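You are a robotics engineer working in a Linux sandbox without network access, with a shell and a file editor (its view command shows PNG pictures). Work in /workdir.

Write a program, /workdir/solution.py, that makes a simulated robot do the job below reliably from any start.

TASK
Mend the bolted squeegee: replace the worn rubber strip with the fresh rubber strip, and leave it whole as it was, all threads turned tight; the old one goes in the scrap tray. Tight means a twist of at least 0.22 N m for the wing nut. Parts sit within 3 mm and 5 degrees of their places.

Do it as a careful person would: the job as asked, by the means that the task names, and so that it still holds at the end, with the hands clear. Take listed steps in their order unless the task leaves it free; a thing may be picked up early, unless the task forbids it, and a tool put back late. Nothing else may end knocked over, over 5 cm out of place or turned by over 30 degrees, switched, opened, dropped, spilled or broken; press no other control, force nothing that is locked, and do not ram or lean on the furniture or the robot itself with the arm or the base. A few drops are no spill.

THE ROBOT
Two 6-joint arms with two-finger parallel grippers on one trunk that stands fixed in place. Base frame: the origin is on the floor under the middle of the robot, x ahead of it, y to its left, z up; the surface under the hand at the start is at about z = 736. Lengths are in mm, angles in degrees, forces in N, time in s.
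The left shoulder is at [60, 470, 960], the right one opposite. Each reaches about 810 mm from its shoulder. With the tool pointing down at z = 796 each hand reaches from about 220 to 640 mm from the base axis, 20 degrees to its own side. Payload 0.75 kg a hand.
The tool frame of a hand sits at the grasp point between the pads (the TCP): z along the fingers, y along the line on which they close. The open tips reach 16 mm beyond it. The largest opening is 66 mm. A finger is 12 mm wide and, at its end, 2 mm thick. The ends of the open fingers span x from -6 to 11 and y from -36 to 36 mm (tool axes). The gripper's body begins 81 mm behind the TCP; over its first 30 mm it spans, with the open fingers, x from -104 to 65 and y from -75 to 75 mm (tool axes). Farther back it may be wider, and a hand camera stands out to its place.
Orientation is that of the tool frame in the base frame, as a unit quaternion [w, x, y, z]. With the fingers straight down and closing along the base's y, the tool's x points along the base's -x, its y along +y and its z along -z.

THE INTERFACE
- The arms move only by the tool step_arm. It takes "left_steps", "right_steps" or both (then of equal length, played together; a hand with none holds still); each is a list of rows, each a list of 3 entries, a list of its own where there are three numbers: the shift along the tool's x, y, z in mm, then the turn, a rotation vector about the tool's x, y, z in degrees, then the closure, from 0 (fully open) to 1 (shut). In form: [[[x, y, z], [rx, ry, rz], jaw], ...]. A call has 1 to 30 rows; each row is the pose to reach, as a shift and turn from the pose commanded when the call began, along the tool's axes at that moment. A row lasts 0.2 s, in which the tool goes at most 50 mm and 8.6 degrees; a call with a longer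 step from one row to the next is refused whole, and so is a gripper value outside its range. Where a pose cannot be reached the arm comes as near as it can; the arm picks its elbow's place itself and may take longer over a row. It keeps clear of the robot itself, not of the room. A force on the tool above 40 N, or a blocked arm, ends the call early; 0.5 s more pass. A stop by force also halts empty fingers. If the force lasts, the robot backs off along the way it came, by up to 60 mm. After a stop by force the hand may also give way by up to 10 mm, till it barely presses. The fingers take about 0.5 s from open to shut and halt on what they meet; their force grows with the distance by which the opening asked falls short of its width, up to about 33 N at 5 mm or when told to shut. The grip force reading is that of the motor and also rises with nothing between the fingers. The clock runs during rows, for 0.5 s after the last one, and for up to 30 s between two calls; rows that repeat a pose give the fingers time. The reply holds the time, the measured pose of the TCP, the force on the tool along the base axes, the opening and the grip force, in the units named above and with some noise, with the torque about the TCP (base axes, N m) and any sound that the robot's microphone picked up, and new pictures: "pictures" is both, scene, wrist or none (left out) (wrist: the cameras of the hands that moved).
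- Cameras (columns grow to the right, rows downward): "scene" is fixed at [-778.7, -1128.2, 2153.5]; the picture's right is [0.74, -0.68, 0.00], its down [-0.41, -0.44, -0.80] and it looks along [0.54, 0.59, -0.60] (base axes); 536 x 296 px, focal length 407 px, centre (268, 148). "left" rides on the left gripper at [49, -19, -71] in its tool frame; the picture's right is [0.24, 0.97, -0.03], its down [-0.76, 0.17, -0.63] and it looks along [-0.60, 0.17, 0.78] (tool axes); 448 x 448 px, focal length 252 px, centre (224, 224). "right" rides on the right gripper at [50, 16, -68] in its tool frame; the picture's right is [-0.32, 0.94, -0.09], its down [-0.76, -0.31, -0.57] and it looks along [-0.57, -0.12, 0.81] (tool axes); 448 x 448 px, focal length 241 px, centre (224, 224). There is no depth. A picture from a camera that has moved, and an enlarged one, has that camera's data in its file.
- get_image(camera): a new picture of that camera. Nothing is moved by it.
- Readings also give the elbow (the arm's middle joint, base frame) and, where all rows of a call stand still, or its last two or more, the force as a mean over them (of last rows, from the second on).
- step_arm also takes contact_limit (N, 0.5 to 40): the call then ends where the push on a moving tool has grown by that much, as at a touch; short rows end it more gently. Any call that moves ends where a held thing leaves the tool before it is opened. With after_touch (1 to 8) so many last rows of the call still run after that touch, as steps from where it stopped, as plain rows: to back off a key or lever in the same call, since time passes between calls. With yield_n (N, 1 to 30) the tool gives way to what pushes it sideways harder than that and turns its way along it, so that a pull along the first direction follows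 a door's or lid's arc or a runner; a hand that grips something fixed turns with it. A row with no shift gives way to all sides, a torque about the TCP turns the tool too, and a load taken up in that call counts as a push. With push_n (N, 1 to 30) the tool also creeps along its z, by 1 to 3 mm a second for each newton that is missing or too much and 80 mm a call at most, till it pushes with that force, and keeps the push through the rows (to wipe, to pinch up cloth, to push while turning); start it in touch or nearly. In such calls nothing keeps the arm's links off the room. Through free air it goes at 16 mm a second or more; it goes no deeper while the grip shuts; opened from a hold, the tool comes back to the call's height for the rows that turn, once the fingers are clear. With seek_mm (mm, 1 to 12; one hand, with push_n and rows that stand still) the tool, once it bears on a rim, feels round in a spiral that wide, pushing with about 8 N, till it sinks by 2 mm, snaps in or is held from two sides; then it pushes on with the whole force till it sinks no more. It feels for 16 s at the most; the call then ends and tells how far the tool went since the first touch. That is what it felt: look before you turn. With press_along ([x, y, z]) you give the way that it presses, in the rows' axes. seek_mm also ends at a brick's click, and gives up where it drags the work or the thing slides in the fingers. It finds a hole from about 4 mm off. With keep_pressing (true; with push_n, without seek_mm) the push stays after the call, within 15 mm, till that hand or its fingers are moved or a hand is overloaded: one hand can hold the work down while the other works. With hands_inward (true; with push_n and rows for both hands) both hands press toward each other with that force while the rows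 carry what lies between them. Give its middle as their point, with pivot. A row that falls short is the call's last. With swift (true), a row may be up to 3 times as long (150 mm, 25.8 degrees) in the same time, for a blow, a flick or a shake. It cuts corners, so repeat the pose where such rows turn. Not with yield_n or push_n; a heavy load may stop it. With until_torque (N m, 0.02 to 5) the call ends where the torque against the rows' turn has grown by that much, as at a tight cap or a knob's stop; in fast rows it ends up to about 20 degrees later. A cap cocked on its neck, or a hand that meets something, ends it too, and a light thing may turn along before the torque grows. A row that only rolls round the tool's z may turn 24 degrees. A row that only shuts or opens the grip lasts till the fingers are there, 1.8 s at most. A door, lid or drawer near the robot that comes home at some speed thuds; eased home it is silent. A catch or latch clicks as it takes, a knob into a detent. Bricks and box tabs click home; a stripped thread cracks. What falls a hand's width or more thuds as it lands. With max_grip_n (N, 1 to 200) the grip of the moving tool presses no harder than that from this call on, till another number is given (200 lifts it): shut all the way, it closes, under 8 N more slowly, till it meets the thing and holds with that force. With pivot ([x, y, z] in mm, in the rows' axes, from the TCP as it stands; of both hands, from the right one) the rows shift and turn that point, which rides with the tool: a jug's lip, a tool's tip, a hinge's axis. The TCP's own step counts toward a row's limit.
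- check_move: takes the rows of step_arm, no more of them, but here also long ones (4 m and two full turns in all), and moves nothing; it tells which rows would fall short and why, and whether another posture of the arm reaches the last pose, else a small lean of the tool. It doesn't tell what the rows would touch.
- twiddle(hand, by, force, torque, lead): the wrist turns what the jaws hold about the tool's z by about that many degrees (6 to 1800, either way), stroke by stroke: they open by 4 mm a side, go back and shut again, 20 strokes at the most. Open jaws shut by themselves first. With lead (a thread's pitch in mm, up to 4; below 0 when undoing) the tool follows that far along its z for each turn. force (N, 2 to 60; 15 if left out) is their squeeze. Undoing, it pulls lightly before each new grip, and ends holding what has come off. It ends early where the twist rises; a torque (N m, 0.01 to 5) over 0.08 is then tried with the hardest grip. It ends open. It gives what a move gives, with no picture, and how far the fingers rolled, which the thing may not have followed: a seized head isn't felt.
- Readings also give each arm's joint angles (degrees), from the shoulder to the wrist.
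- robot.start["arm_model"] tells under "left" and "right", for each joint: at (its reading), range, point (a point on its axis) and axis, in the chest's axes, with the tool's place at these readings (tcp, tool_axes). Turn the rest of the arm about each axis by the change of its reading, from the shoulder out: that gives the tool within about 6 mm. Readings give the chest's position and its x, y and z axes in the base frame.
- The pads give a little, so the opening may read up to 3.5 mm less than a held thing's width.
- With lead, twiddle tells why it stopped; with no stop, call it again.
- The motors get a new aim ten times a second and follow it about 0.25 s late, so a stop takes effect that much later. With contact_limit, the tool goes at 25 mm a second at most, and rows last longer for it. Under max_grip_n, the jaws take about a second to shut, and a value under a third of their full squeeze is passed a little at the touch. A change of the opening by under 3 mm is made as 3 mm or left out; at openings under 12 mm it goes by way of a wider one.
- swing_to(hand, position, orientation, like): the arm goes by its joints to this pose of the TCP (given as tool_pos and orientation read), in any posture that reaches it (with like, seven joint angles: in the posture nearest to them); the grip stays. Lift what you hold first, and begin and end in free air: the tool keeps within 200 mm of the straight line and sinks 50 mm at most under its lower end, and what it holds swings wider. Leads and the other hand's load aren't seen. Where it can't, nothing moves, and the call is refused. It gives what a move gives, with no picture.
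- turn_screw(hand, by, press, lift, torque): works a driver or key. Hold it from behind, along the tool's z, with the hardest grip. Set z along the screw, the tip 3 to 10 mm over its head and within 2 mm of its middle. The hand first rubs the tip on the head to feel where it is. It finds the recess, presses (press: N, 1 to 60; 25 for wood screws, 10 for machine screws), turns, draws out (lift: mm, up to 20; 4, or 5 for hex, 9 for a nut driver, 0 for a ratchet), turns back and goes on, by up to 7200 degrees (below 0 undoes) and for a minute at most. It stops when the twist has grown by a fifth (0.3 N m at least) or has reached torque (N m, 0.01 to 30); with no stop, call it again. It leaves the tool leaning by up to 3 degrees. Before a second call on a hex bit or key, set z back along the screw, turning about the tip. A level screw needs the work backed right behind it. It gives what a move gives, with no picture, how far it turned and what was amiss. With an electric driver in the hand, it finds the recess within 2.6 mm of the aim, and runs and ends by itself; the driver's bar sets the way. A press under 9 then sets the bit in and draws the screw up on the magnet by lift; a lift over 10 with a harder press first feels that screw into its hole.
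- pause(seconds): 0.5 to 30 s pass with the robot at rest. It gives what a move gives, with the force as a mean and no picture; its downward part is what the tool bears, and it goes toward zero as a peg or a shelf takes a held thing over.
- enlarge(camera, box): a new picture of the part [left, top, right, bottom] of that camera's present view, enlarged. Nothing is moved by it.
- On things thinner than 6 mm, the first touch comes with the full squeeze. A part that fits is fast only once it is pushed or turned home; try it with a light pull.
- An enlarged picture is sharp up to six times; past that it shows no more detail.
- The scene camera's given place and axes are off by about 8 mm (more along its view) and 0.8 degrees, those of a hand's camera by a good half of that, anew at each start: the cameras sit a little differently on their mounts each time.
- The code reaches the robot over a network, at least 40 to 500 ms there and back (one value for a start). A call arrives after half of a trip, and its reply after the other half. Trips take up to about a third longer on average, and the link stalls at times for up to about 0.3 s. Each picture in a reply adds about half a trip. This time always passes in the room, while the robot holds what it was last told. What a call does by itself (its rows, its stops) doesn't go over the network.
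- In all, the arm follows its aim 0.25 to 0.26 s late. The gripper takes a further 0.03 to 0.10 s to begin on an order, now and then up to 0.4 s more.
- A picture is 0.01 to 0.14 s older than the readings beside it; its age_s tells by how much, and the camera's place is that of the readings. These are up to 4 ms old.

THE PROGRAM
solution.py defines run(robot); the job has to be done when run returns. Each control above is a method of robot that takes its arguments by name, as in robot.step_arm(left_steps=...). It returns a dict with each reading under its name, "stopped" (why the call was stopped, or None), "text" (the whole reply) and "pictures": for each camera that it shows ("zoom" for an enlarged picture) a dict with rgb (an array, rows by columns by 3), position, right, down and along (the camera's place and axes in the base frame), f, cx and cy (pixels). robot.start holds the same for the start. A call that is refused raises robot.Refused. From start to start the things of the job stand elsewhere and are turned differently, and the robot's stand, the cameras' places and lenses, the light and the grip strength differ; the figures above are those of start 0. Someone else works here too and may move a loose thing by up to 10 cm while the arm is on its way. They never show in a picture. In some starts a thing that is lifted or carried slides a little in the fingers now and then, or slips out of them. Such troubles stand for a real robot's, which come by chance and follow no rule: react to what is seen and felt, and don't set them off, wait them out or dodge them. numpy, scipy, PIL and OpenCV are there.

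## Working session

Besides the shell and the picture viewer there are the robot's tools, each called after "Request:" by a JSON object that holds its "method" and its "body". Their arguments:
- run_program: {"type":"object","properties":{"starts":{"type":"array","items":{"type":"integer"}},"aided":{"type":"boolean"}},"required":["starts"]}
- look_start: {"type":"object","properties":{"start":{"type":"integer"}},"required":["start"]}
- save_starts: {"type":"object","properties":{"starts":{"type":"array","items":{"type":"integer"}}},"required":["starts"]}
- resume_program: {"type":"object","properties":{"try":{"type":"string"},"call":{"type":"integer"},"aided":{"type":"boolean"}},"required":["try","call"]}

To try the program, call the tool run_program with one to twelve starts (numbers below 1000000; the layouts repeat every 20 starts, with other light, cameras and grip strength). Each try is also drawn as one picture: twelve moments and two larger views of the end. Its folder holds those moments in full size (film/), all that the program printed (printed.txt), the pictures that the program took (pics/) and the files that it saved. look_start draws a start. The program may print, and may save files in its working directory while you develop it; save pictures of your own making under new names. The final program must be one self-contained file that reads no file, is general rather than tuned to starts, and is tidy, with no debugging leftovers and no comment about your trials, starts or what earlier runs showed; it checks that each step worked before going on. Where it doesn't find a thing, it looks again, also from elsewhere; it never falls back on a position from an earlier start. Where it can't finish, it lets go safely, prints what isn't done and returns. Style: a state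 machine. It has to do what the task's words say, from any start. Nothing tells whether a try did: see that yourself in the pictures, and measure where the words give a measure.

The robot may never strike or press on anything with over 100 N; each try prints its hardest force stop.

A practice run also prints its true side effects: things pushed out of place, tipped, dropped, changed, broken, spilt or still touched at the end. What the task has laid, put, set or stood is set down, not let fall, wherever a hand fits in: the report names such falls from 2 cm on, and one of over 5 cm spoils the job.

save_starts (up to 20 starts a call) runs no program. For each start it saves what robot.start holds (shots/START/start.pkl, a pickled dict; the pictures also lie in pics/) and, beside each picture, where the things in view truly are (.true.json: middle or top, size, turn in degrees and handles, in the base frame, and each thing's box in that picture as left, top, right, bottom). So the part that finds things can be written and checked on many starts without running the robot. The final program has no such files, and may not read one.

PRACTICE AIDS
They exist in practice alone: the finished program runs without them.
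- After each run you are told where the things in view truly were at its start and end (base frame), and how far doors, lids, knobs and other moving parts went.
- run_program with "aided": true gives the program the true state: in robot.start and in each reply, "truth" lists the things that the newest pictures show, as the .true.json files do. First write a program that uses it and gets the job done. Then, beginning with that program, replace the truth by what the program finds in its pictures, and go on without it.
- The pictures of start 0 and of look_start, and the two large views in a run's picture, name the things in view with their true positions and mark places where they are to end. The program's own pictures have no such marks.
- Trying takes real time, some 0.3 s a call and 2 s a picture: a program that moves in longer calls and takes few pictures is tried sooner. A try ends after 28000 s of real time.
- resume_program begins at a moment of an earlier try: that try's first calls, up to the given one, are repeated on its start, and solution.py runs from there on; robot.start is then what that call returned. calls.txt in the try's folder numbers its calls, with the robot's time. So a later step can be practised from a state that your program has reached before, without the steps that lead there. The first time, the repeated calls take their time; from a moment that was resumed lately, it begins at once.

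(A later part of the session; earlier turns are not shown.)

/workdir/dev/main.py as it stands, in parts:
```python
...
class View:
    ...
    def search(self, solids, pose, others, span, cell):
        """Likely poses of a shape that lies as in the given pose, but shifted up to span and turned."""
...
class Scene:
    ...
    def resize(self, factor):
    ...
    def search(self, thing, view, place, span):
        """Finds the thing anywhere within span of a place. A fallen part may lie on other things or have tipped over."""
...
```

```bash
cd /workdir; cat src/2_vision.py; cat src/3_arm.py
```

```text
# ------------------------------------------------------------------ vision

def tint(rgb):
    """Colour on log scales, so that differences do not depend on the light."""
    r, g, b = np.moveaxis(np.log(np.asarray(rgb, np.float32) + 12), -1, 0)
    return np.stack([r - g, (r + g) / 2 - b, (r + g + b) / 6], -1)


TINTS = tint(COLOURS)


def camera_pose(picture):
    axes = np.array([picture["right"], picture["down"], picture["along"]]).T
    return frame(picture["position"], rotvec(axes))


def cast(bodies, rays):
    """Depth and stuff that rays from the origin meet among bodies, given as (solids, pose)."""
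    depth, stuff = np.full(len(rays), 1e6), np.full(len(rays), TABLE)
    for solids, pose in bodies:
        eye, local = inv(pose)[:3, 3], rays @ pose[:3, :3]
        for solid in solids:
            at = solid.hit(eye, local)
            nearer = at < depth
            depth[nearer], stuff[nearer] = at[nearer], solid.stuff
    return depth, stuff


class View:
    """A picture, the pose of its camera, and the fingers that stand in it."""

    def __init__(self, picture, eye, fingers=()):
        self.rgb = picture["rgb"].astype(np.float32)
        self.tint = tint(self.rgb)
        self.focal, self.centre = picture["f"], np.array([picture["cx"], picture["cy"]]) - .5
        self.size = np.array(self.rgb.shape[1::-1])
        self.eye, self.fingers = eye, list(fingers)

    def pixel(self, points):
        return points[..., :2] / np.maximum(points[..., 2:], 1e-3) * self.focal + self.centre

    def ray(self, pixels):
        return unit(np.c_[(pixels - self.centre) / self.focal, np.ones(len(pixels))])

    def shows(self, pixels):
        return (pixels > 3).all(-1) & (pixels < self.size - 4).all(-1)

    def edges(self, solids, pose, others, margin):
        """The visible outline: its points, pixels and normals, and the stuff inside and outside."""
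        bodies = [(shape, inv(self.eye) @ place) for shape, place in [(solids, pose), *others, *self.fingers]]
        seen = bodies[0][1]
        outlines = [(*solid.outline(inv(seen)[:3, 3], 4 / self.focal), solid.stuff) for solid in solids if solid.traced]
        rows = np.vstack([np.c_[points, normals, np.full(len(points), stuff)] for points, normals, stuff in outlines])
        rows = rows[self.shows(self.pixel(apply(seen, rows[:, :3])))]
        points, own = apply(seen, rows[:, :3]), rows[:, 6].astype(int)
        pixels, normals = self.pixel(points), unit((rows[:, 3:6] @ seen[:3, :3].T)[:, :2])
        probes = np.vstack([pixels + step * normals for step in (-.3, 1, margin, -margin)])
        depth, stuff = (found.reshape(4, -1) for found in cast(bodies, self.ray(probes)))
        ok = (stuff[0] == own) & (depth[0] > norm(points, axis=1) - 4) & (stuff[1] != own) & (stuff != BLIND).all(0)
        return rows[ok, :3], pixels[ok], normals[ok], own[ok], stuff[1, ok]

    @staticmethod
    def slopes(image, pixels, normals, steps, blur):
        """How the image changes along each normal."""
        line = pixels[:, None] + normals[:, None] * steps[:, None]
        aside = normals[:, None, ::-1] * [1.3, -1.3]
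        cuts = [cv2.remap(image, (line + side * aside).astype(np.float32), None, cv2.INTER_LINEAR,
                          borderMode=cv2.BORDER_REPLICATE) for side in (-1, 0, 1)]
        return gaussian_filter1d(np.mean(cuts, axis=0), blur, axis=1, order=1)

    def match(self, pixels, normals, inner, outer, reach):
        """Where the expected change of colour lies along each normal, and how clear it is."""
        blur = max(.8, reach / 5)
        steps = np.arange(-reach - int(2 * blur) - 2, reach + int(2 * blur) + 3)
        change = TINTS[outer] - TINTS[inner]
        change[inner == HOLE], change[outer == HOLE] = (0, 0, .3), (0, 0, -.3)
        slope = self.slopes(self.tint, pixels, normals, steps, blur) * 2.5 * np.hypot(blur, .8)
        agreed = np.maximum((slope * unit(change)[:, None]).sum(2), 0)
        score = agreed ** 2 / (norm(slope, axis=2) + 1e-6) / norm(change, axis=1)[:, None]
        # Steel mirrors the room and the wood ends in its own shadow, so any change will do there.
        either = (inner == STUD) | (inner == STEEL) & (outer == FRESH) | (inner == WOOD) & (outer <= BOARD)
        score[either] = norm(slope[either], axis=2) / .8
        best = np.argmax(np.sqrt(score) * np.exp(-.5 * (steps / reach) ** 2) * (abs(steps) <= reach), axis=1)
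        each = np.arange(len(pixels))
        weight = np.clip(score[each, best] / .3, 0, 1) * (abs(steps[best]) < reach)
        if reach <= 4:
            score = norm(self.slopes(self.rgb, pixels, normals, steps, .8), axis=2)
            best = np.argmax(score * (abs(steps - steps[best, None]) <= 1), axis=1)
        best = best.clip(1, len(steps) - 2)
        before, peak, after = (score[each, best + k] for k in (-1, 0, 1))
        fine = np.clip((before - after) / np.minimum(2 * (before - 2 * peak + after), -1e-9), -.7, .7)
        return pixels + normals * (steps[best] + fine)[:, None], weight

    def search(self, solids, pose, others, span, cell):
        """Likely poses of a shape that lies as in the given pose, but shifted up to span and turned."""
        def grid(half):
            steps = np.arange(-int(half / cell), int(half / cell) + 1) * cell
            return np.stack([*np.meshgrid(steps, steps), np.zeros((len(steps),) * 2)], -1)

        points = np.vstack([apply(pose, solid.points) for solid in solids])
        middle = (points.min(0) + points.max(0)) / 2
        plane = grid(norm((points - middle)[:, :2], axis=1).max() + 4 * cell)
        rays = unit(plane.reshape(-1, 3) - (0, 0, 3000))
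        stuff = cast([(solids, frame(-middle - (0, 0, 3000)) @ pose)], rays)[1].reshape(plane.shape[:2])
        mask = cv2.dilate(np.float32(stuff != TABLE), np.ones((7, 7))) * (stuff != BLIND)
        pattern = (TINTS[stuff] - TINTS[stuff][mask > 0].mean(0)) * mask[..., None]

        plane = grid(span + plane.max()) + middle
        seen = apply(inv(self.eye), plane)
        pixels = self.pixel(seen)
        known = cast([(shape, inv(self.eye) @ place) for shape, place in self.fingers + others], unit(seen.reshape(-1, 3)))[1]
        known = known.reshape(plane.shape[:2])
        top = cv2.remap(cv2.GaussianBlur(self.tint, (0, 0), 1), pixels.astype(np.float32), None, cv2.INTER_LINEAR)
        covered = norm(top - TINTS[solids[0].stuff], axis=2) < norm(top - TINTS[known], axis=2)
        shown = self.shows(pixels) & ((known <= REST) | covered & (known != BLIND))
        allowed = self.shows(pixels) & (norm(plane - middle, axis=2) < span)
        if shown.sum() < mask.sum() / 2:
            return []
        top = (top - np.median(top[shown], axis=0)) * shown[..., None]
        layers = np.dstack([top, (top ** 2).sum(2)])

        found = []
        for angle in range(0, 360, 10):
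            turn = cv2.getRotationMatrix2D(((len(mask) - 1) / 2,) * 2, -angle, 1)
            kernel, window = (cv2.warpAffine(image, turn, mask.shape) for image in (pattern, mask))
            common = sum(cv2.filter2D(top[..., k], -1, kernel[..., k]) for k in range(3))
            sums = cv2.filter2D(layers, -1, window)
            score = 2 * common / (sums[..., 3] - (sums[..., :3] ** 2).sum(2) / window.sum() + (kernel ** 2).sum())
            for peak in np.argwhere((score == cv2.dilate(score, np.ones((9, 9)))) & (score > .25) & allowed):
                found.append((score[tuple(peak)], plane[tuple(peak)], angle))
        kept = []
        for _, place, angle in sorted(found, key=lambda peak: -peak[0]):
            if len(kept) < 6 and all(norm(place - p) > 6 * cell or abs(wrap(angle - a)) > 25 for p, a in kept):
                kept.append((place, angle))
        return [frame(place, (0, 0, angle)) @ frame(-middle) @ pose for place, angle in kept]


def fit(views, solids, guess, spread, others=(), reaches=(16, 10, 6, 4, 3)):
    """Pose at which a shape's outline lies on the pictures' edges, and the share of it that does.

    spread tells how far the guess may be off, along and about the shape's own axes.
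    """
    pose, prior, share = guess, np.diag(np.array(spread, float) ** -2), 0.
    for reach in reaches:
        found = []
        for view in views:
            points, pixels, normals, inner, outer = view.edges(solids, pose, others, min(reach, 6))
            if len(points) >= 10:
                found.append((view, points, normals, *view.match(pixels, normals, inner, outer, reach)))
        if not found:
            return guess, 0.
        for tolerance in np.geomspace(reach * .6, max(.6, reach / 6), 5):
            drift = inv(guess) @ pose
            curve, pull, good = prior.copy(), -prior @ np.r_[drift[:3, 3], rotvec(drift)], []
            for view, points, normals, pixels, weight in found:
                seen = inv(view.eye) @ pose
                local = apply(seen, points)
                miss = ((pixels - view.pixel(local)) * normals).sum(1)
                rate = np.c_[normals, -(normals * local[:, :2]).sum(1) / local[:, 2]] * view.focal / local[:, 2:] @ seen[:3, :3]
                rate = np.c_[rate, np.radians(np.cross(points, rate))]
                trust = weight / (1 + (miss / tolerance) ** 2) ** 2 / tolerance / 4
                curve += rate.T @ (rate * trust[:, None])
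                pull += rate.T @ (trust * miss)
                good.append((weight > .3) & (abs(miss) < 1.2))
            step = np.linalg.solve(curve, pull)
            pose, share = pose @ frame(step[:3], step[3:]), np.concatenate(good + [np.zeros(6)]).mean()
    return pose, share


def best_fit(views, solids, guesses, *settings):
    return max((fit(views, solids, guess, *settings) for guess in guesses), key=lambda found: found[1], default=(None, 0.))


# -------------------------------------------------------------------- arms

JOINTS = [0, 1, 3, 4, 5, 6]                             # the moving joints among the seven readings
STIFFNESS = np.array([4.6, 4.6, 4., 2.4, 2.4, .22])     # N m for each degree that a joint trails
OPEN, TIPS = 66., 16.                                   # widest opening; fingertips beyond the TCP
PAD = np.array([4.5, 0, 13])                            # where a pad bears on a flat part
REACH = 575.                                            # farthest that a wrist works from its shoulder
FRONT = 252.                                            # least x at which an upright tool clears the trunk


class Arm:
    """One arm with its camera. It aims beyond each goal by what friction holds back."""

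    def __init__(self, robot, side):
        self.robot, self.side = robot, side
        model, chest = robot.start["arm_model"][side], np.array(robot.start["chest position"])
        self.home, self.limits = np.array(model["at"])[JOINTS], np.array(model["range"])[JOINTS]
        self.points, self.axes = np.array(model["point"])[JOINTS] + chest, unit(np.array(model["axis"])[JOINTS])
        self.tool_at_home = frame(model["tcp"] + chest, rotvec(np.transpose(model["tool_axes"])))
        self.camera = inv(self.tool_at_home) @ camera_pose(robot.start["pictures"][side])
        self.camera_found = False
        self.wrist_place = apply(inv(self.tool_at_home), self.points[4])
        self.offsets = np.zeros(6)
        self.opening = OPEN
        self.note(robot.start)
        self.rest()

    def forward(self, angles):
        """The tool's pose at these joint angles, and how it changes with each."""
        pose, axes, points = np.eye(4), [], []
        for axis, point, turn in zip(self.axes, self.points, rot(self.axes * (angles - self.home)[:, None])):
            axes.append(pose[:3, :3] @ axis)
            points.append(apply(pose, point))
            pose = pose @ np.vstack([np.c_[turn, point - turn @ point], [0, 0, 0, 1]])
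        pose = pose @ self.tool_at_home
        return pose, np.hstack([np.radians(np.cross(axes, pose[:3, 3] - points)), axes]).T

    def solve(self, goal, angles):
        """Joint readings, near the given ones, at which the tool truly stands at the goal."""
        for _ in range(60):
            pose, rates = self.forward(angles + self.offsets)
            miss = error(pose, goal)
            if abs(miss).max() < 1e-3:
                return angles
            step = np.linalg.solve(rates.T @ rates + 1e-3 * np.eye(6), rates.T @ miss)
            angles = angles + step * min(1, 15 / abs(step).max())
        raise Setback(f"the {self.side} hand cannot reach its goal")

    def path(self, goal, step):
        """Joint angles along the straight way to the goal; the wrist rolls the way its range allows."""
        shift = goal[:3, 3] - self.pose[:3, 3]
        normal = np.cross(self.pose[:3, 2], goal[:3, 2])
        lean = unit(normal) * np.degrees(np.arctan2(norm(normal), self.pose[:3, 2] @ goal[:3, 2]))
        shares = np.linspace(0, 1, int(max(norm(shift) / step, norm(lean) / 6)) + 2)[1:]
        path = [self.angles]
        for share in shares:
            pose = frame(turn=lean * share) @ self.pose
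            pose[:3, 3] = self.pose[:3, 3] + shift * share
            path.append(self.solve(pose, path[-1]))
        path = np.array(path)
        roll = heading(inv(pose) @ goal) * np.sign(self.axes[5] @ self.tool_at_home[:3, 2])
        path[1:, 5] += shares * (wrap(path[-1, 5] + roll) - path[-1, 5])
        finer = np.linspace(0, 1, max(len(path), int(abs(path[-1, 5] - path[0, 5]) / 24)))
        return np.transpose([np.interp(finer, np.r_[0, shares], joint) for joint in path.T])

    def wrist(self, goal):
        """The last joint's angle at the goal. That of the left arm falls as the tool rolls about its z."""
        return self.path(goal, 100)[-1, 5]

    def handier(self, pose, wrist=0.):
        """The pose or its half turn, whichever brings the last joint nearer to the given angle."""
        return min((pose, pose @ spin(180)), key=lambda goal: abs(self.wrist(goal) - wrist))

    def shortfall(self, place):
        """The level shift that brings a place within reach of the upright tool."""
        out = (place - self.points[0]) * (1, 1, 0)
        return unit(out) * min(0, REACH - norm(out)) + (max(0, FRONT - place[0]), 0, 0)

    def in_reach(self, pose):
        """The pose, shifted level as far as the arm needs to reach it."""
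        out = apply(pose, self.wrist_place) - self.points[1]
        distance = np.clip(norm(out[:2]), 230, np.sqrt(REACH ** 2 - out[2] ** 2))
        return frame((*(unit(out[:2]) * distance - out[:2]), 0)) @ pose

    def strain(self, pose):
        """A measure of how hard the pose is to take."""
        reached = self.in_reach(pose)
        return 10 * norm(error(pose, reached)) + abs(self.wrist(reached))

    def note(self, reply):
        def read(name):
            return np.array(reply[f"{self.side}_{name}"], float)

        tool = frame(read("tool_pos"), Rotation.from_quat(np.roll(read("orientation"), -1)).as_rotvec(degrees=True))
        angles = read("joint angles")[JOINTS]
        pose, rates = self.forward(angles)
        self.angles = angles + np.linalg.solve(rates.T @ rates + .3 * np.eye(6), rates.T @ error(pose, tool))
        self.gap = float(read("finger_gap"))
        self.correct(self.offsets)

    def correct(self, offsets):
        """Takes the joints to stand this far from their readings."""
        self.offsets = offsets
        self.pose, self.rates = self.forward(self.angles + offsets)

    def lead(self, angles, way):
        """How far the command has to run ahead of joints that move up (1) or down (-1), or rest (0)."""
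        stretch = norm(self.forward(angles)[0][:2, 3] - self.points[0, :2]) / 1000 - .24
        rising = np.array([.12, .2 - 1.8 * stretch, .15, .12, .2, .2])
        falling = np.array([-.12, -1.3 - 5.5 * stretch, -.75, -.12, -.2, -.2])
        return (rising + falling) / 2 + way * (rising - falling) / 2

    def rest(self):
        """Commands the arm to where it stands, so that the commanded pose is known again after a stop of either arm."""
        angles = np.clip(self.angles + self.lead(self.angles, 0), *(self.limits + (1, -1)).T)
        pose = self.forward(angles)[0]
        try:
            self.note(self.robot.swing_to(
                hand=self.side, position=pose[:3, 3].tolist(), like=np.insert(angles, 2, 0).tolist(),
                orientation=np.roll(Rotation.from_matrix(pose[:3, :3]).as_quat(), 1).tolist()))
            self.command = pose
        except self.robot.Refused:
            self.command = self.forward(self.angles)[0]

    def play(self, rows, **options):
        """One call, of rows given as (pose relative to the commanded one, opening). Tells whether torque ended it."""
        steps = [[pose[:3, 3].round(4).tolist(), rotvec(pose).round(4).tolist(), 1 - opening / OPEN] for pose, opening in rows]
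        reply = self.robot.step_arm(**{f"{self.side}_steps": steps}, **options)
        self.note(reply)
        self.command, self.opening = self.command @ rows[-1][0], rows[-1][1]
        stop = reply["stopped"] or next((f"{key}: {reply[key]}" for key in reply if "out of reach" in key), None)
        if stop:
            self.rest()
            if "torque grew" not in stop:
                raise Setback(stop)
        return bool(stop)

    def aim(self, commands, wiggle=0.):
        """Commands these joint angles one after the other. A wiggle of the wrist keeps a part from binding on the studs."""
        poses = [self.command]
        for angles in [angles + (0, 0, 0, 0, 0, wiggle * (-1) ** k) for k, angles in enumerate(commands[:-1])] + commands[-1:]:
            last = poses[-1]
            change = inv(last) @ self.forward(angles)[0]
            count = int(max(norm(change[:3, 3]) / 48, norm(rotvec(change)) / 8.3)) + 1
            poses += [last @ frame(change[:3, 3] * k / count, rotvec(change) * k / count) for k in range(1, count + 1)]
        for first in range(1, len(poses), 20):
            self.play([(inv(self.command) @ pose, self.opening) for pose in poses[first:first + 20]])

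    def move(self, goal, step=25., wiggle=0.):
        """Goes straight to the goal."""
        path = self.path(goal, step)
        ways = np.clip(np.diff(path, axis=0) * (len(path) - 1) / .15, -1, 1)
        commands = [angles + self.lead(angles, way) for angles, way in zip(path[1:], ways)]
        self.aim(commands + commands[-1:], wiggle)

    def rise(self, height, step=10., wiggle=0.):
        self.move(up(height) @ self.pose, step, wiggle)

    def settle(self, goal, across=.4, height=1., lean=1., yaw=.5):
        """Nudges the fewest joints that will do until the tool is this near the goal."""
        allowed = np.array([across, across, height, lean, lean, yaw])
        boost = np.zeros(6)
        for _ in range(10):
            miss, rates = error(self.pose, goal) / allowed, self.rates / allowed[:, None]
            if max(norm(miss[:2]), *abs(miss[2:])) < 1:
                return
            steps = [np.linalg.lstsq(rates * used, miss, rcond=None)[0] * used for used in product((0, 1), repeat=6)][1:]
            step = min(steps, key=lambda s: (norm(miss - rates @ s) / .6) ** 4 + norm(.09 * rates[:, s != 0]) ** 2)
            way, wanted = np.sign(step), self.angles + step
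            command = wanted + self.lead(self.angles, way) + boost
            self.aim([command + way * .3, command - way * [.12, .25, .25, .15, .2, .2]])
            boost = np.clip(boost + .5 * abs(way) * np.clip(wanted - self.angles, -.4, .4), -.7, .7)

    def grip(self, opening, force=200):
        self.play([(np.eye(4), min(opening, OPEN))] * 3, max_grip_n=force)

    def roll(self, angle, step=23.5, **options):
        parts = int(abs(angle) / 179.99) + 1
        angles = np.linspace(0, angle / parts, int(abs(angle) / parts / step) + 2)[1:]
        return any(self.play([(spin(a), self.opening) for a in angles], **options) for _ in range(parts))

    def press(self, force):
        """Bears straight down with about this force."""
        give = np.degrees(self.rates[2]) * -force / 1000 / STIFFNESS * [0, 1, 1, 0, 0, 0]
        self.aim([self.angles + self.lead(self.angles, np.sign(give)) + give] * 2)

    def dip(self, goal, depth=3.):
        """Sinks through the goal, from this far above it to as far below.

        The shoulder moves alone, so that friction cannot bend the way.
        """
        shoulder = np.eye(6)[1]
        self.settle(frame(self.rates[:3, 1] / self.rates[2, 1] * depth) @ goal, across=.35, height=.8, yaw=.3)
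        turn = (goal[2, 3] - depth - self.pose[2, 3]) / self.rates[2, 1]
        command = self.solve(self.command, self.angles - self.offsets) + self.offsets
        command[1] = self.angles[1] + self.lead(self.angles, np.sign(turn))[1]
        self.aim([command + shoulder * turn * share for share in np.linspace(0, 1, 8)], 1.)

    def look(self):
        picture = self.robot.get_image(camera=self.side)["pictures"][self.side]
        return View(picture, self.pose @ self.camera, [(finger_shape(self.gap), self.pose)])

    def zoom(self, view, point, half):
        centre = np.clip(view.pixel(apply(inv(view.eye), point)), half, view.size - half).astype(int)
        reply = self.robot.enlarge(camera=self.side, box=np.r_[centre - half, centre + half].tolist())
        return View(reply["pictures"]["zoom"], view.eye, view.fingers)

    def find_camera(self):
        """Measures where the camera sits on the hand, from the open fingers' outline."""
        view, shape, spread = self.look(), finger_shape(OPEN, FINGER), (3, 3, 3, .3, .3, .3)
        view.fingers = []
        guesses = [self.pose @ frame((x, y, 0)) for x in (-6, 0, 6) for y in (-5, 5)]
        pose = best_fit([view], shape, guesses, spread, (), (25, 14, 8, 4, 3))[0]
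        pose[:3, :3] = self.pose[:3, :3]
        views = [view] + [self.zoom(view, apply(pose, (2, y, 4)), 56) for y in (-36, 36)]
        pose, share = fit(views, shape, pose, spread, (), (12, 6, 4, 3))
        if share > .5:
            self.camera, self.camera_found = inv(pose) @ view.eye, True
```

```bash
cd /workdir; cat mk.sh; cat dev/harness.py; ls runs/054_start111 runs/054_start111/film; ls runs/054_start111/pics | wc -l; wc -l runs/054_start111/calls.txt
```

```text
#!/bin/bash
# mk.sh [dev|final|resume RUN_DIR CALL [EXP]]
cd /workdir; cat src/[1-9]_*.py > dev/main.py; python3 -m py_compile dev/main.py || exit 1
if [ "$1" = final ]; then cp dev/main.py solution.py; exit; fi
R=None; [ "$1" = resume ] && R="'/workdir/runs/$2/st/$3.pkl'"
X=None; [ -n "$4" ] && X="'$4'"
printf "import sys; sys.path.insert(0,'/workdir/dev')\nimport harness\ndef run(robot): harness.go(robot,$R,$X)\n" > solution.py
import sys,pickle,time,traceback,os,types,io
sys.path.insert(0,'/workdir/dev')
from base import Log
import numpy as np, cv2
import main as M
from main import inv,rotvec,heading,level,error,apply
np.set_printoptions(precision=1,suppress=True,linewidth=220)
STATES='survey survey_tray unscrew pick park hand_over scrap fit_on screw_on tighten finish recover draw_near pick_tipped press_home inspect give_up'.split()
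def overlay(view,solids,pose,others,k=2):
    im=cv2.resize(view.rgb.astype(np.uint8),None,fx=k,fy=k,interpolation=cv2.INTER_CUBIC)
    try:
        P,px,n,a,b=view.edges(solids,pose,others,3);seen,w=view.match(px,n,a,b,3);good=(w>.3)&(abs(((seen-px)*n).sum(1))<1.2)
        for p,g in zip(px,good): cv2.circle(im,tuple(np.round(((p+.5)*k-.5)*8).astype(int)),9,(0,255,255) if g else (255,0,0),-1,cv2.LINE_AA,3)
    except Exception: pass
    return im
class P(pickle.Pickler):
    def persistent_id(s,o): return 'robot' if isinstance(o,Log) else None
def go(robot,resume=None,exp=None):
    real=sys.stdout;sys.stdout=open('out.txt','w',buffering=1);R=Log(robot);G={};os.makedirs('st',exist_ok=True);fits=open('fits.pkl','wb')
    def wrap(cls,name,after):
        f=getattr(cls,name)
        def g(*a,**k):
            n=R.n;r=f(*a,**k);after(r,n,*a,**k);return r
        g.__name__=name;setattr(cls,name,g)
    wrap(M.Arm,'move',lambda r,n,s,goal,*a,**k:print(R.n,s.side[0],'move',goal[:3,3],'err',error(s.pose,goal),'q5',round(s.angles[5])))
    wrap(M.Arm,'settle',lambda r,n,s,goal,*a,**k:R.n>n and print(R.n,s.side[0],'settle',R.n-n,error(s.pose,goal)))
    wrap(M.Arm,'grip',lambda r,n,s,o,*a,**k:print(R.n,s.side[0],'grip',round(o),s.gap))
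    wrap(M.Arm,'roll',lambda r,n,s,o,*a,**k:print(R.n,'roll',round(o),'q5',round(s.angles[5]),'STOP' if r else '',s.pose[:3,3],s.gap))
    wrap(M.Arm,'dip',lambda r,n,s,goal,*a,**k:print(R.n,'dip',error(s.pose,goal)))
    wrap(M.Scene,'droops',lambda r,n,*a:print(R.n,'droop',r))
    wrap(M.Arm,'press',lambda r,n,s,o,*a,**k:print(R.n,'press',o,s.pose[:3,3]))
    wrap(M.Arm,'find_camera',lambda r,n,s:print(R.n,'camera',r,s.camera[:3,3]))
    wrap(M,'calibrate',lambda r,n,*a:print('CAL',r[0],round(r[1],3),'left over',round(r[3],2)))
    def bf(r,n,views,solids,guesses,*a): G['fit']=(r,views,solids,guesses,a)
    wrap(M,'best_fit',bf)
    def loc(r,n,s,thing,view,*a,**k):
        (pose,share),views,solids,guesses,st=G['fit']
        if pose is None: print(R.n,'  SEE',thing.name,'no guess');return
        g=min(guesses,key=lambda g:np.abs(error(g,pose)).sum())
        print(R.n,'  SEE',thing.name,'%.2f'%share,'' if r else 'FAIL',pose[:3,3],'h %.1f'%heading(pose),'d',error(g,pose),('loc '+str(thing.local[:3,3])) if thing.carrier else '')
        pickle.dump((R.n,thing.name,cv2.imencode('.jpg',overlay(views[0],solids,pose,st[1])[...,::-1],[1,80])[1],share,pose,views[0].eye,guesses,st[0],st[2:],[[([(x.points.astype('f4'),x.stuff,x.traced) for x in so],T) for so,T in B] for B in([(solids,pose)],st[1],views[0].fingers)]),fits);fits.flush()
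    wrap(M.Scene,'locate',loc)
    INJ=eval(open('/workdir/dev/inject').read());mv=M.Arm.move
    def move(s,goal,*a,**k):
        j=G.get('job');p=j and j.held(s);G['moves']=G.get('moves',0)+1
        I=p and next((i for i in INJ if i!='stop' and p.name.startswith(i[0])),None)
        if I and G['state']==I[1] and G['moves']>=I[2] and not (p.name[0:2]=='wi' and p.astray):
            INJ.remove(I);f=I[3];e=error(s.pose,goal)*f;g=M.frame(turn=e[3:])@s.pose;g[:3,3]=s.pose[:3,3]+e[:3];mv(s,g,*a,**k)
            if len(I)>4: mv(s,M.over(np.eye(4),s.pose[:3,3]+I[5],0,-I[4]))
            s.grip(s.gap+10);s.grip(0);raise M.Setback('the INJECTED slip')
        return mv(s,goal,*a,**k)
    M.Arm.move=move
    get=R.get_image
    def gi(**k):
        o=get(**k)
        if 'truth' in o: print(R.n,'    true',' '.join('%s%s/%.0f/%s'%(x['name'][:2],[round(c) for c in x['centre']],x['yaw'],x.get('tilt')) for x in o['truth'] if x['name'][:2] in('wi','cl','fr','wo','bo')))
        return o
    R.get_image=gi
    for name in STATES:
        if hasattr(M.Job,name):
            def mk(name,f):
                def g(s,*a):
                    print(R.n,'=== STATE',name,s.part and s.part.name);G.update(job=s,state=name,moves=0)
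                    if 'nutstop' in INJ and len(INJ)==1 and name=='unscrew' and not s.part.astray: raise SystemError('stop')
                    if 'stop' in INJ and name in('pick','screw_on') and s.part in s.scene.nuts and not s.part.astray and s.scene.bar.fast: raise SystemError('stop')
                    with open(f'st/{R.n}.pkl','wb') as h: P(h).dump((s.__dict__,name))
                    try: return f(s,*a)
                    except M.Setback as e: print(R.n,'!!! SETBACK',name,e);real.write(f'{R.n} {name}: {str(e)[4:40]}; ');raise
                g.__name__=name;return g
            setattr(M.Job,name,mk(name,getattr(M.Job,name)))
    if resume:
        u=pickle.Unpickler(open(resume,'rb'));u.persistent_load=lambda i:R;d,name=u.load();R.n=int(os.path.basename(resume)[:-4])
        for p in d['scene'].parts: p.__dict__.setdefault('fast',getattr(p,'tight',0) or p.carrier is d['scene'].handle and p not in d['scene'].nuts and d['scene'].worn.carrier is d['scene'].tray)
        M.Job.__init__=lambda s,r:s.__dict__.update(d);sv=M.Job.survey
        def first(s): M.Job.survey=sv;return getattr(s,name)
        M.Job.survey=first
    t=time.process_time();M.SETBACKS=int(open('/workdir/dev/limit').read())
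    try:
        if exp:
            import importlib;j=M.Job(R);importlib.import_module(exp).go(j,R)
        else: M.run(R)
    except Exception: traceback.print_exc(file=sys.stdout);real.write("")
    print('END cpu',time.process_time()-t);real.write(os.popen('tail -n 2 out.txt | head -n 1').read()[:60])
runs/054_start111:
calls.txt
film
film.png
pics
printed.txt
solution.py

runs/054_start111/film:
00_0s.png
01_55s.png
02_135s.png
03_216s.png
04_336s.png
05_522s.png
06_794s.png
07_979s.png
08_1205s.png
09_1483s.png
10_2030s.png
11_2300s.png
474
1295 runs/054_start111/calls.txt
```

```bash
cd /workdir; ls runs/054_start111/pics | tail -50 | tr '\n' ' '; echo; awk 'NR>1040' runs/054_start111/calls.txt | cut -c1-110 | grep -n -i -E "get_image|enlarge" | tail -30; head -3 runs/054_start111/calls.txt | cut -c1-200
```

```text
828_left.json 828_left.png 829_left.json 829_left.png 833_left.json 833_left.png 837_left.json 837_left.png 850_left.json 850_left.png 855_left.json 855_left.png 858_left.json 858_left.png 868_left.json 868_left.png 876_left.json 876_left.png 884_left.json 884_left.png 892_left.json 892_left.png 902_left.json 902_left.png 911_left.json 911_left.png 919_left.json 919_left.png 929_left.json 929_left.png 936_left.json 936_left.png 944_left.json 944_left.png 955_left.json 955_left.png 964_left.json 964_left.png 974_left.json 974_left.png 978_left.json 978_left.png 981_left.json 981_left.png 987_left.json 987_left.png 991_left.json 991_left.png 992_left.json 992_left.png 
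31:1071 1901.1 s get_image
33:1073 1908.0 s get_image
35:1075 1913.8 s get_image
37:1077 1920.7 s get_image
39:1079 1926.3 s get_image
41:1081 1933.4 s get_image
43:1083 1939.5 s get_image
45:1085 1946.4 s get_image
47:1087 1952.0 s get_image
49:1089 1958.4 s get_image
51:1091 1964.0 s get_image
53:1093 1971.2 s get_image
55:1095 1976.8 s get_image
57:1097 1982.8 s get_image
59:1099 1988.3 s get_image
61:1101 1994.1 s get_image
63:1103 1999.9 s get_image
65:1105 2006.8 s get_image
67:1107 2012.7 s get_image
69:1109 2019.8 s get_image
71:1111 2025.0 s get_image
73:1113 2030.5 s get_image
75:1115 2036.1 s get_image
77:1117 2042.2 s get_image
79:1119 2048.1 s get_image
81:1121 2055.4 s get_image
83:1123 2061.2 s get_image
85:1125 2067.3 s get_image
87:1127 2070.6 s get_image
89:1129 2075.3 s get_image
1 0.9 s swing_to
2 2.1 s swing_to
3 6.0 s step_arm
```

View /workdir/runs/054_start111/film.png

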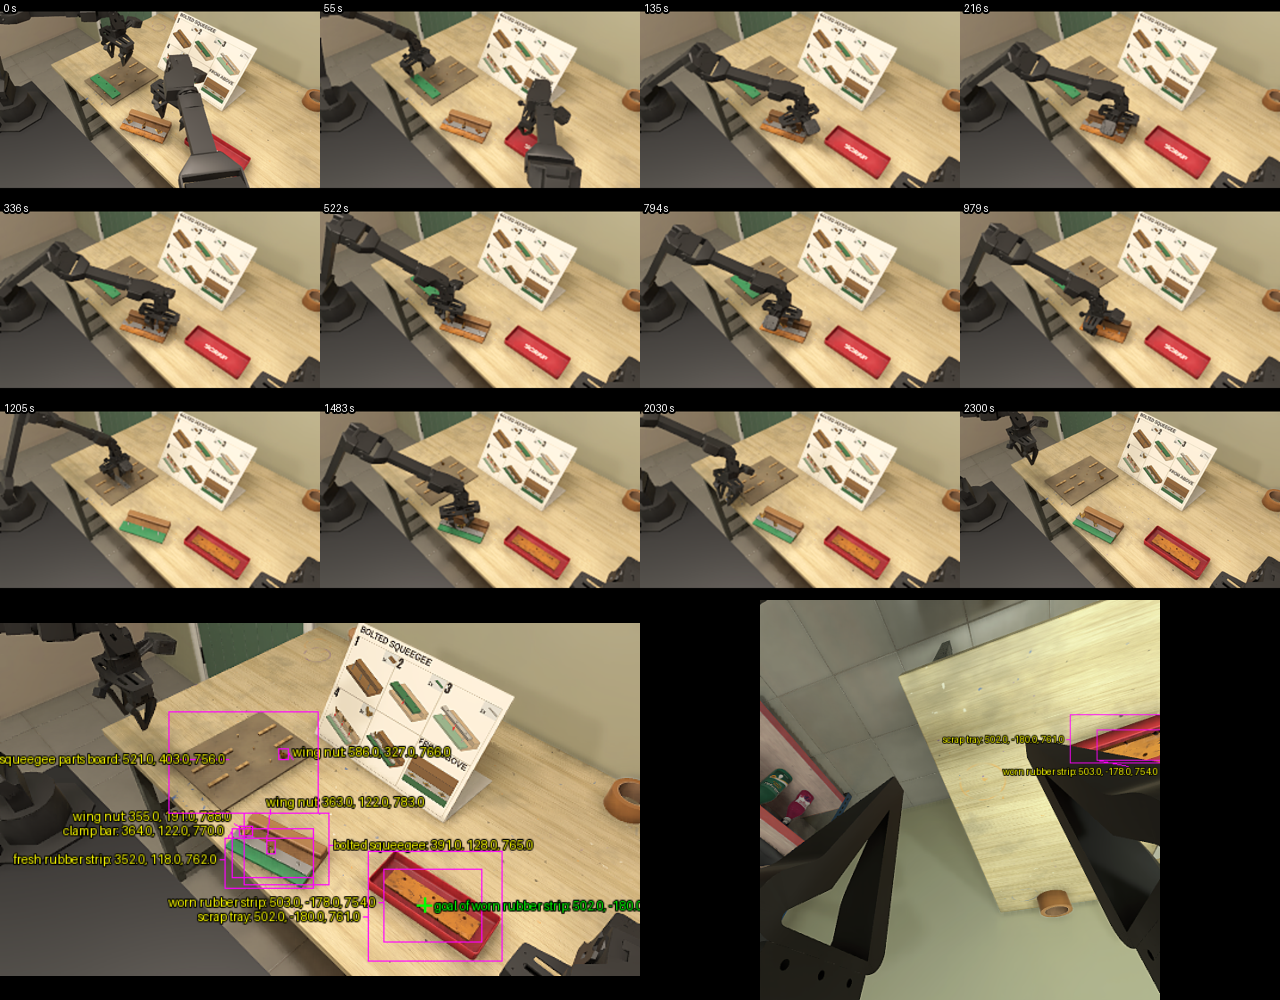

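```bash
cd /workdir; ls runs/054_start111/pics | grep png | sed 's/_.*//' | sort -n | tail -130 | tr '\n' ' '; echo; sed -n 955,1045p runs/054_start111/calls.txt | awk '{printf "%s:%s ", $1,$4}'
```

```text
621 623 625 627 629 632 633 634 642 645 647 655 662 666 669 677 678 682 683 690 692 701 720 724 727 732 736 737 740 744 757 775 779 782 786 790 791 795 797 816 818 820 828 829 833 837 850 855 858 868 876 884 892 902 911 919 929 936 944 955 964 974 978 981 987 991 992 1001 1009 1029 1034 1035 1043 1045 1047 1050 1052 1054 1055 1057 1060 1070 1074 1075 1082 1084 1102 1107 1108 1117 1119 1121 1123 1125 1127 1129 1131 1133 1135 1137 1139 1141 1143 1145 1148 1150 1152 1154 1156 1158 1160 1162 1164 1166 1168 1170 1172 1174 1176 1178 1180 1183 1185 1187 1189 1191 1193 1195 1197 1199 
955:step_arm 956:step_arm 957:step_arm 958:step_arm 959:step_arm 960:step_arm 961:step_arm 962:step_arm 963:get_image 964:step_arm 965:step_arm 966:step_arm 967:step_arm 968:get_image 969:enlarge 970:swing_to 971:step_arm 972:step_arm 973:swing_to 974:step_arm 975:step_arm 976:step_arm 977:get_image 978:step_arm 979:get_image 980:step_arm 981:get_image 982:step_arm 983:get_image 984:step_arm 985:get_image 986:step_arm 987:get_image 988:get_image 989:step_arm 990:get_image 991:step_arm 992:step_arm 993:get_image 994:step_arm 995:step_arm 996:step_arm 997:step_arm 998:step_arm 999:step_arm 1000:step_arm 1001:step_arm 1002:step_arm 1003:get_image 1004:step_arm 1005:step_arm 1006:step_arm 1007:get_image 1008:get_image 1009:step_arm 1010:step_arm 1011:step_arm 1012:step_arm 1013:step_arm 1014:step_arm 1015:get_image 1016:step_arm 1017:get_image 1018:step_arm 1019:step_arm 1020:step_arm 1021:step_arm 1022:step_arm 1023:step_arm 1024:step_arm 1025:step_arm 1026:step_arm 1027:step_arm 1028:step_arm 1029:step_arm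 1030:step_arm 1031:step_arm 1032:step_arm 1033:step_arm 1034:step_arm 1035:get_image 1036:step_arm 1037:step_arm 1038:step_arm 1039:step_arm 1040:get_image 1041:enlarge 1042:swing_to 1043:step_arm 1044:step_arm 1045:swing_to 
```

```bash
cd /workdir; python3 - <<'E'
import glob,cv2,numpy as np,re
fs=sorted(glob.glob('runs/054_start111/pics/*.png'),key=lambda f:int(re.search(r'/(\d+)_[a-z]+.png',f).group(1)))
sel=[f for f in fs if 1000<=int(re.search(r'/(\d+)_[a-z]+.png',f).group(1))<=1123]
ims=[]
for f in sel:
    im=cv2.resize(cv2.imread(f),(300,300));cv2.putText(im,f.split('/')[-1][:-4],(4,16),0,.55,(0,255,255),2);ims.append(im)
while len(ims)%5: ims.append(ims[0]*0)
cv2.imwrite('pics/m.png',np.vstack([np.hstack(ims[i:i+5]) for i in range(0,len(ims),5)]))
E
```

```text
(no output)
```

View /workdir/pics/m.png

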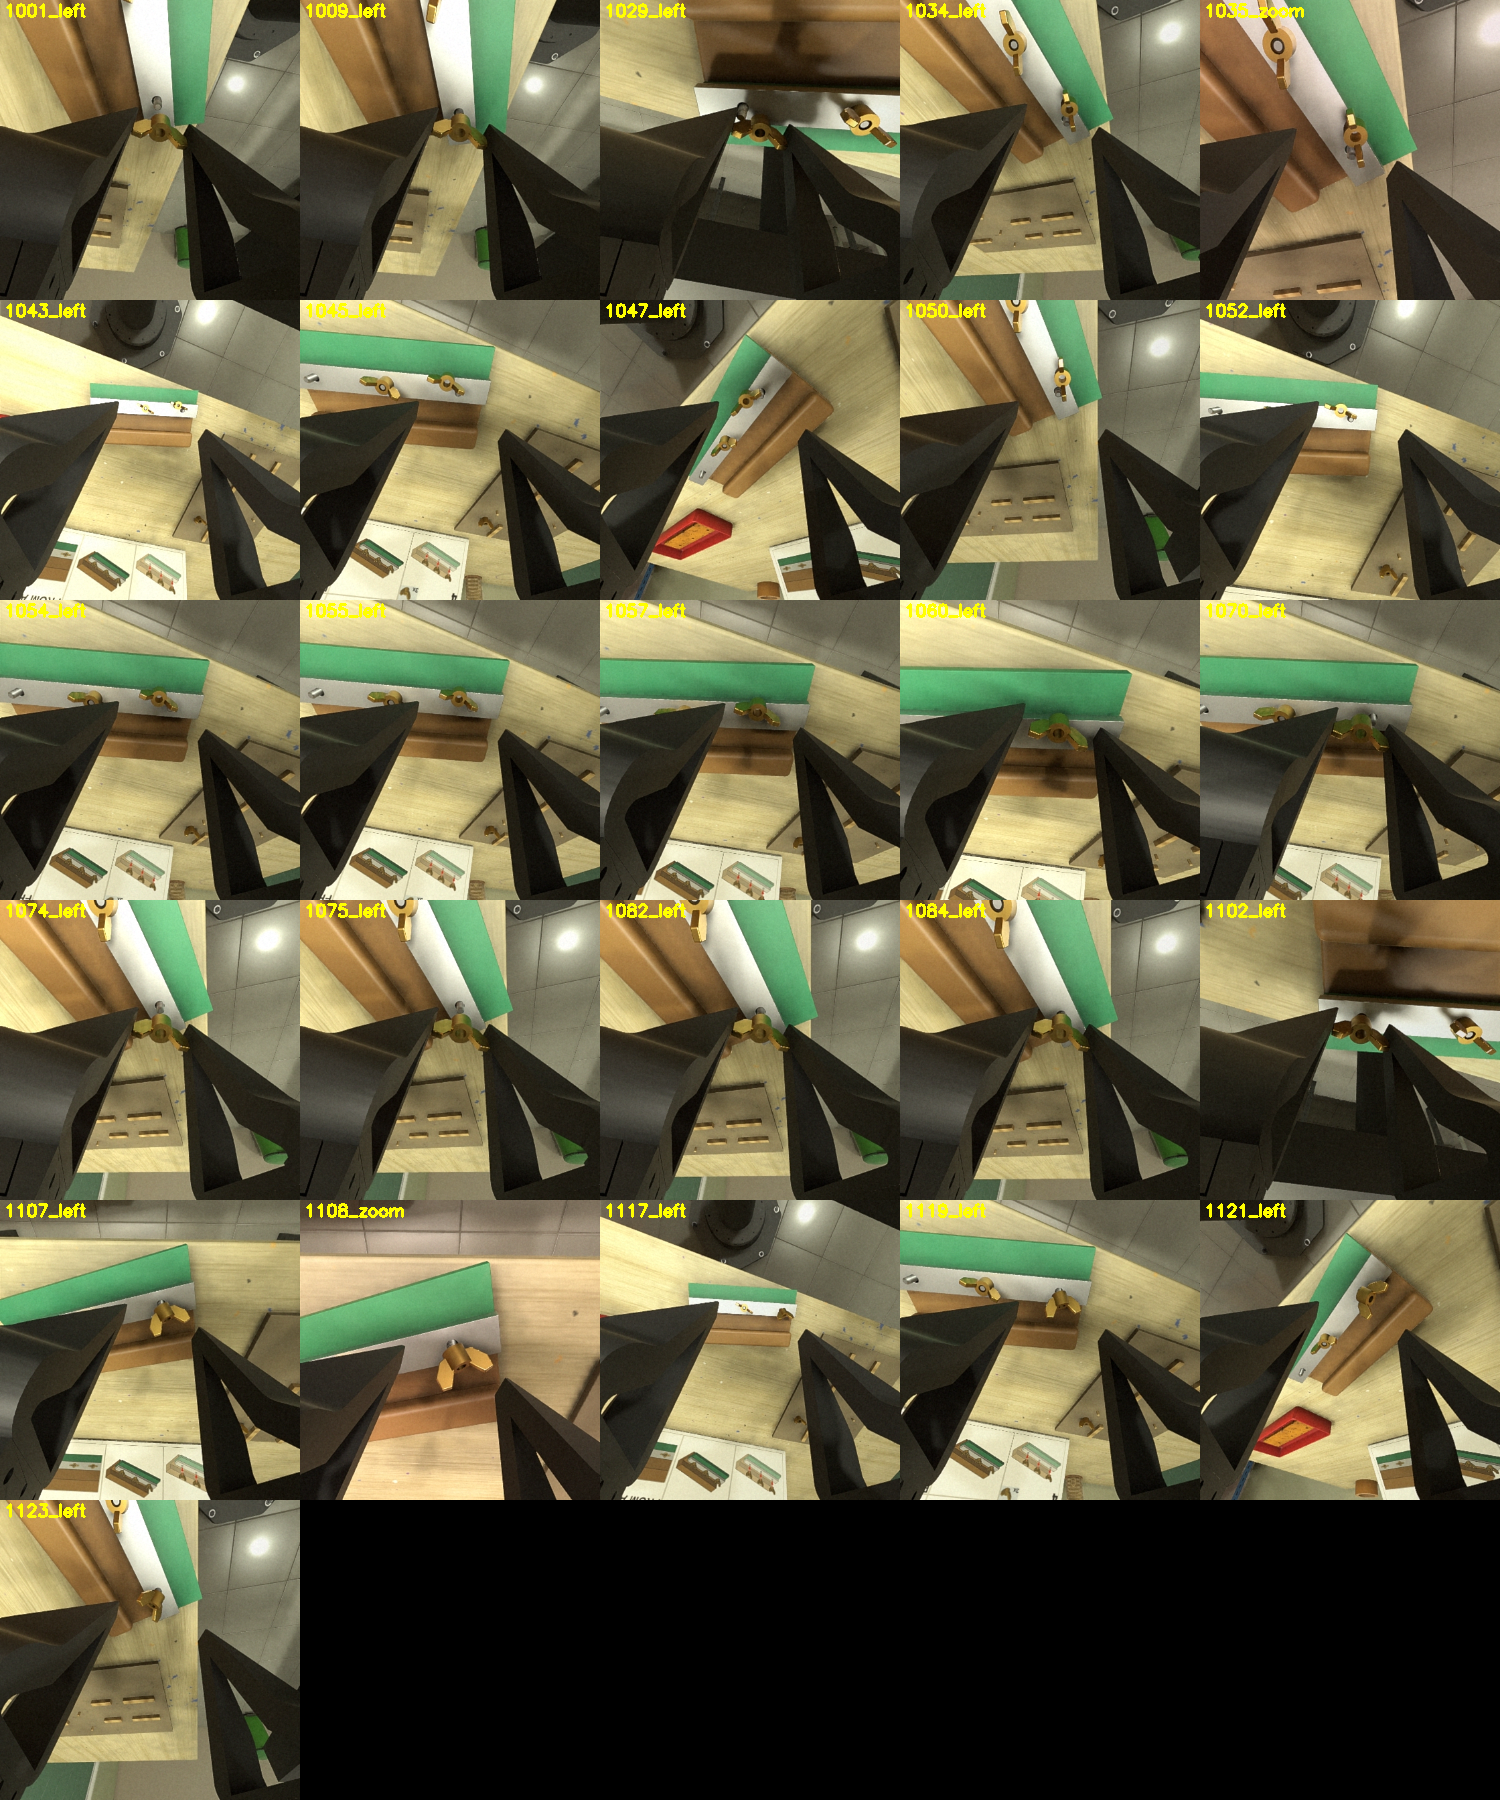

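```bash
cd /workdir; cp solution.py dev/final_054.py; cp -r src dev/src_054; cat dev/sub.py; cat dev/inject dev/limit; cat src/1_shapes.py | sed -n 60,217p; ./mk.sh dev
```

```text
import glob
def sub(a,b,n=1):
    hits=[f for f in sorted(glob.glob('/workdir/src/*.py')) if a in open(f).read()]
    assert len(hits)==1,(hits,a)
    s=open(hits[0]).read();assert n==0 or s.count(a)==n,(s.count(a),a);open(hits[0],'w').write(s.replace(a,b))
def method(name,text,indent=4):
    import re
    pat=re.compile(r'^'+' '*indent+r'def '+name+r'\(.*?(?=^ {0,%d}[^\s]|\Z)'%indent,re.S|re.M)
    hits=[f for f in sorted(glob.glob('/workdir/src/*.py')) if pat.search(open(f).read())]
    assert len(hits)==1,(hits,name)
    s=open(hits[0]).read();assert len(pat.findall(s))==1,name
    old=pat.search(s).group(0);tail=old[len(old.rstrip('\n')):]
    open(hits[0],'w').write(pat.sub(lambda m:(text.strip('\n')+tail) if text.strip() else '',s))
[]
10


def heading(pose):
    return np.degrees(np.arctan2(pose[1, 0], pose[0, 0]))


def tilt(pose):
    return np.degrees(np.arccos(np.clip(pose[2, 2], -1, 1)))


def level(pose):
    return frame(pose[:3, 3], (0, 0, heading(pose)))


def error(pose, goal):
    """Shift and turn from pose to goal, along the base axes."""
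    return np.r_[goal[:3, 3] - pose[:3, 3], rotvec(goal @ inv(pose))]


def over(pose, place, yaw=0, pitch=0):
    """Pose of a tool that points down at a place in the given frame."""
    return pose @ frame(place, (0, 0, yaw)) @ frame(turn=(0, 180 + pitch, 0))


def steepened(tool, pivot, lean):
    """The tool's pose, turned about a point till it leans no more than this from straight down."""
    excess = max(180 - tilt(tool) - lean, 0)
    return frame(pivot, unit(np.cross(tool[:3, 2], (0, 0, -1))) * excess) @ frame(-pivot) @ tool


# ------------------------------------------------------------------ shapes

TABLE, BOARD, REST, WOOD, WORN, FRESH, STEEL, BRASS, RED, FINGER, HOLE, BLIND, STUD = range(13)
COLOURS = [(215, 195, 160), (140, 120, 95), (200, 160, 110), (160, 108, 62), (235, 140, 45), (60, 160, 100),
           (195, 195, 198), (185, 140, 45), (170, 40, 35), (35, 35, 35), (30, 30, 30), (0, 0, 0), (130, 130, 130)]


class Solid:
    """A convex body of one stuff. The outline of a traced one is sought in pictures."""

    def __init__(self, points, stuff, traced=True):
        self.points, self.stuff, self.traced = np.asarray(points, float), stuff, traced
        self.middle = self.points.mean(0)
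        self.radius = norm(self.points - self.middle, axis=1).max()
        hull = ConvexHull(self.points)
        planes = hull.equations
        self.planes = planes[np.unique(planes.round(4) + 0., axis=0, return_index=True)[1]]
        bent = (planes[:, None, :3] * planes[hull.neighbors, :3]).sum(2) < .99999
        face, corner = np.nonzero(bent & (hull.neighbors > np.arange(len(planes))[:, None]))
        self.ends = self.points[hull.simplices[face[:, None], (corner[:, None] + [1, 2]) % 3]]
        self.sides = planes[np.c_[face, hull.neighbors[face, corner]]]

    def outline(self, eye, spacing):
        """Points along the outline as seen from the eye, and its outward normals there."""
        facing = self.sides @ np.r_[eye, 1] > 0
        ends = self.ends[facing[:, 0] != facing[:, 1]]
        if not len(ends):
            return np.zeros((0, 3)), np.zeros((0, 3))
        span = norm(unit(ends[:, 0] - eye) - unit(ends[:, 1] - eye), axis=1) / spacing
        total = np.r_[0, np.cumsum(span)]
        at = np.linspace(0, total[-1], max(int(total[-1]), 14), endpoint=False) + .01
        edge = np.clip(np.searchsorted(total, at) - 1, 0, len(span) - 1)
        along = ends[edge, 1] - ends[edge, 0]
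        points = ends[edge, 0] + along * ((at - total[edge]) / span[edge])[:, None]
        normals = unit(np.cross(points - eye, along))
        return points, normals * np.sign(((points - self.middle) * normals).sum(1))[:, None]

    def hit(self, eye, rays):
        """Distance along each ray to the solid; infinite where it misses."""
        to = self.middle - eye
        close = to @ to - (rays @ to) ** 2 < self.radius ** 2
        depth = np.full(len(rays), np.inf)
        if close.any():
            rate = rays[close] @ self.planes[:, :3].T + 1e-12
            at = -(self.planes @ np.r_[eye, 1]) / rate
            enter, leave = np.where(rate < 0, at, -np.inf).max(1), np.where(rate > 0, at, np.inf).min(1)
            depth[close] = np.where((enter < leave) & (enter > 0), enter, np.inf)
        return depth


def block(xs, ys, zs, stuff, rounding=0., traced=True):
    ball = unit(np.array([p for p in product(range(3), repeat=3) if max(p) == 2], float)) if rounding else np.ones((1, 3))
    corners = zip(product(xs, ys, zs), product((-1, 1), repeat=3))
    return Solid(np.vstack([corner + rounding * (ball - 1) * signs for corner, signs in corners]), stuff, traced)


def lathe(y, rings, stuff, traced=True):
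    angles = np.linspace(0, 2 * np.pi, 24, endpoint=False)
    return Solid([(r * np.cos(a), y + r * np.sin(a), z) for r, z in rings for a in angles], stuff, traced)


def disc(y, z, radius, stuff):
    return lathe(y, [(radius, z - .03), (radius, z + .03)], stuff)


def moved(solids, pose=np.eye(4), scale=1.):
    return [Solid(apply(pose, solid.points * scale), solid.stuff, solid.traced) for solid in solids]


# Sizes before scaling. Each part's origin is the middle of its (middle) hole on its underside;
# the squeegee's is on the table under the middle stud, with x toward its grip.
STUDS = (0, 70, -70)                       # the middle nut goes on first: it keeps the bar on all three
STRIP_SEAT, BAR_SEAT, NUT_SEAT, STUD_TOP = 12, 21, 29, 40
BOARD_TOP, REST_TOP, TRAY_FLOOR, TRAY_TOP = 10.5, 19.5, 4, 29
SHORT = .97                                # scale under which a strip counts as short
BENDS = 33, 20                             # how far from its middle a short and a long strip bend
FLAT, RESTING, HANGING = 0., 3.5, 8.       # how far the ends droop
WING_SPAN, HUB_WIDTH, PITCH = 34.1, 14.2, 1.


def handle_shape():
    return [block((-16, 76), (-100, 100), (0, 12), WOOD, 2), block((44.5, 76), (-100, 100), (4, 30), WOOD, 5.5)] + \
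        [lathe(y, [(3, 12), (3, STUD_TOP - 1), (2, STUD_TOP)], STUD) for y in STUDS]


def strip_shape(stuff, bend, droops):
    solids = [block((-36, 12), (-bend - 1, bend + 1), (0, 9), stuff), disc(0, 9, 3.7, HOLE)]
    for side, droop in zip((-1, 1), droops):
        hinge = frame((0, bend * side, 4.5))
        end = [block((-36, 12), ((bend - 1) * side, 100 * side), (0, 9), stuff), disc(70 * side, 9, 3.7, HOLE)]
        solids += moved(end, hinge @ frame(turn=(-droop * side, 0, 0)) @ inv(hinge))
    return solids


def bar_shape():
    """The bar's sides mirror the room, so only its top is traced."""
    return [block((-12, 12), (-100, 100), (7.95, 8), STEEL)] + [disc(y, 8, 3.7, HOLE) for y in STUDS]


def nut_shape():
    wing = ((5.2, 11.6), (11.4, 20.5), (WING_SPAN / 2, 19.5), (16.5, 10.9), (7, 1.2))
    return [lathe(0, [(HUB_WIDTH / 2, 0), (HUB_WIDTH / 2, 12)], BRASS), disc(0, 12, 3.36, HOLE), disc(0, 0, 3.36, HOLE)] + \
        [Solid([(x, side * y, z) for y, z in wing for x in (-1.95, 1.95)], BRASS) for side in (-1, 1)]


def nut_room():
    """The room that a nut may take up, whichever way its wings stand."""
    return [lathe(0, [(8, -1), (18, 10), (18, 23)], BLIND, False)]


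def board_shape():
    rests = [block(xs, (y - 4.3, y + 4.3), (BOARD_TOP, REST_TOP), REST) for xs in ((-50, -11), (88, 141)) for y in (-35.5, 35.5)]
    return [block((-155, 155), (-120, 120), (0, BOARD_TOP), BOARD)] + rests


def tray_shape(height, length=241.):
    posts = [lathe(y * (length / 2 - 6), [(5.5, 0), (6, 1), (6, height - 1), (5, height)], RED).points + (42 * x, 0, 0)
             for x, y in product((-1, 1), repeat=2)]
    return [Solid(np.vstack(posts), RED)]


def finger_shape(gap, stuff=BLIND):
    blade = ((16, (-.35, 9.6), (-.5, 1.1)), (-30, (-16.85, 18.5), (4.1, 21.8)))
    root = ((-28, (-18, 23), (2, 26)), (-65, (-32, 27), (3, 40)))
    return [Solid([(x, side * (gap / 2 + y), z) for z, xs, ys in cuts for x in xs for y in ys], kind, kind != BLIND)
            for side in (-1, 1) for cuts, kind in ((blade, stuff), (root, BLIND))]
```

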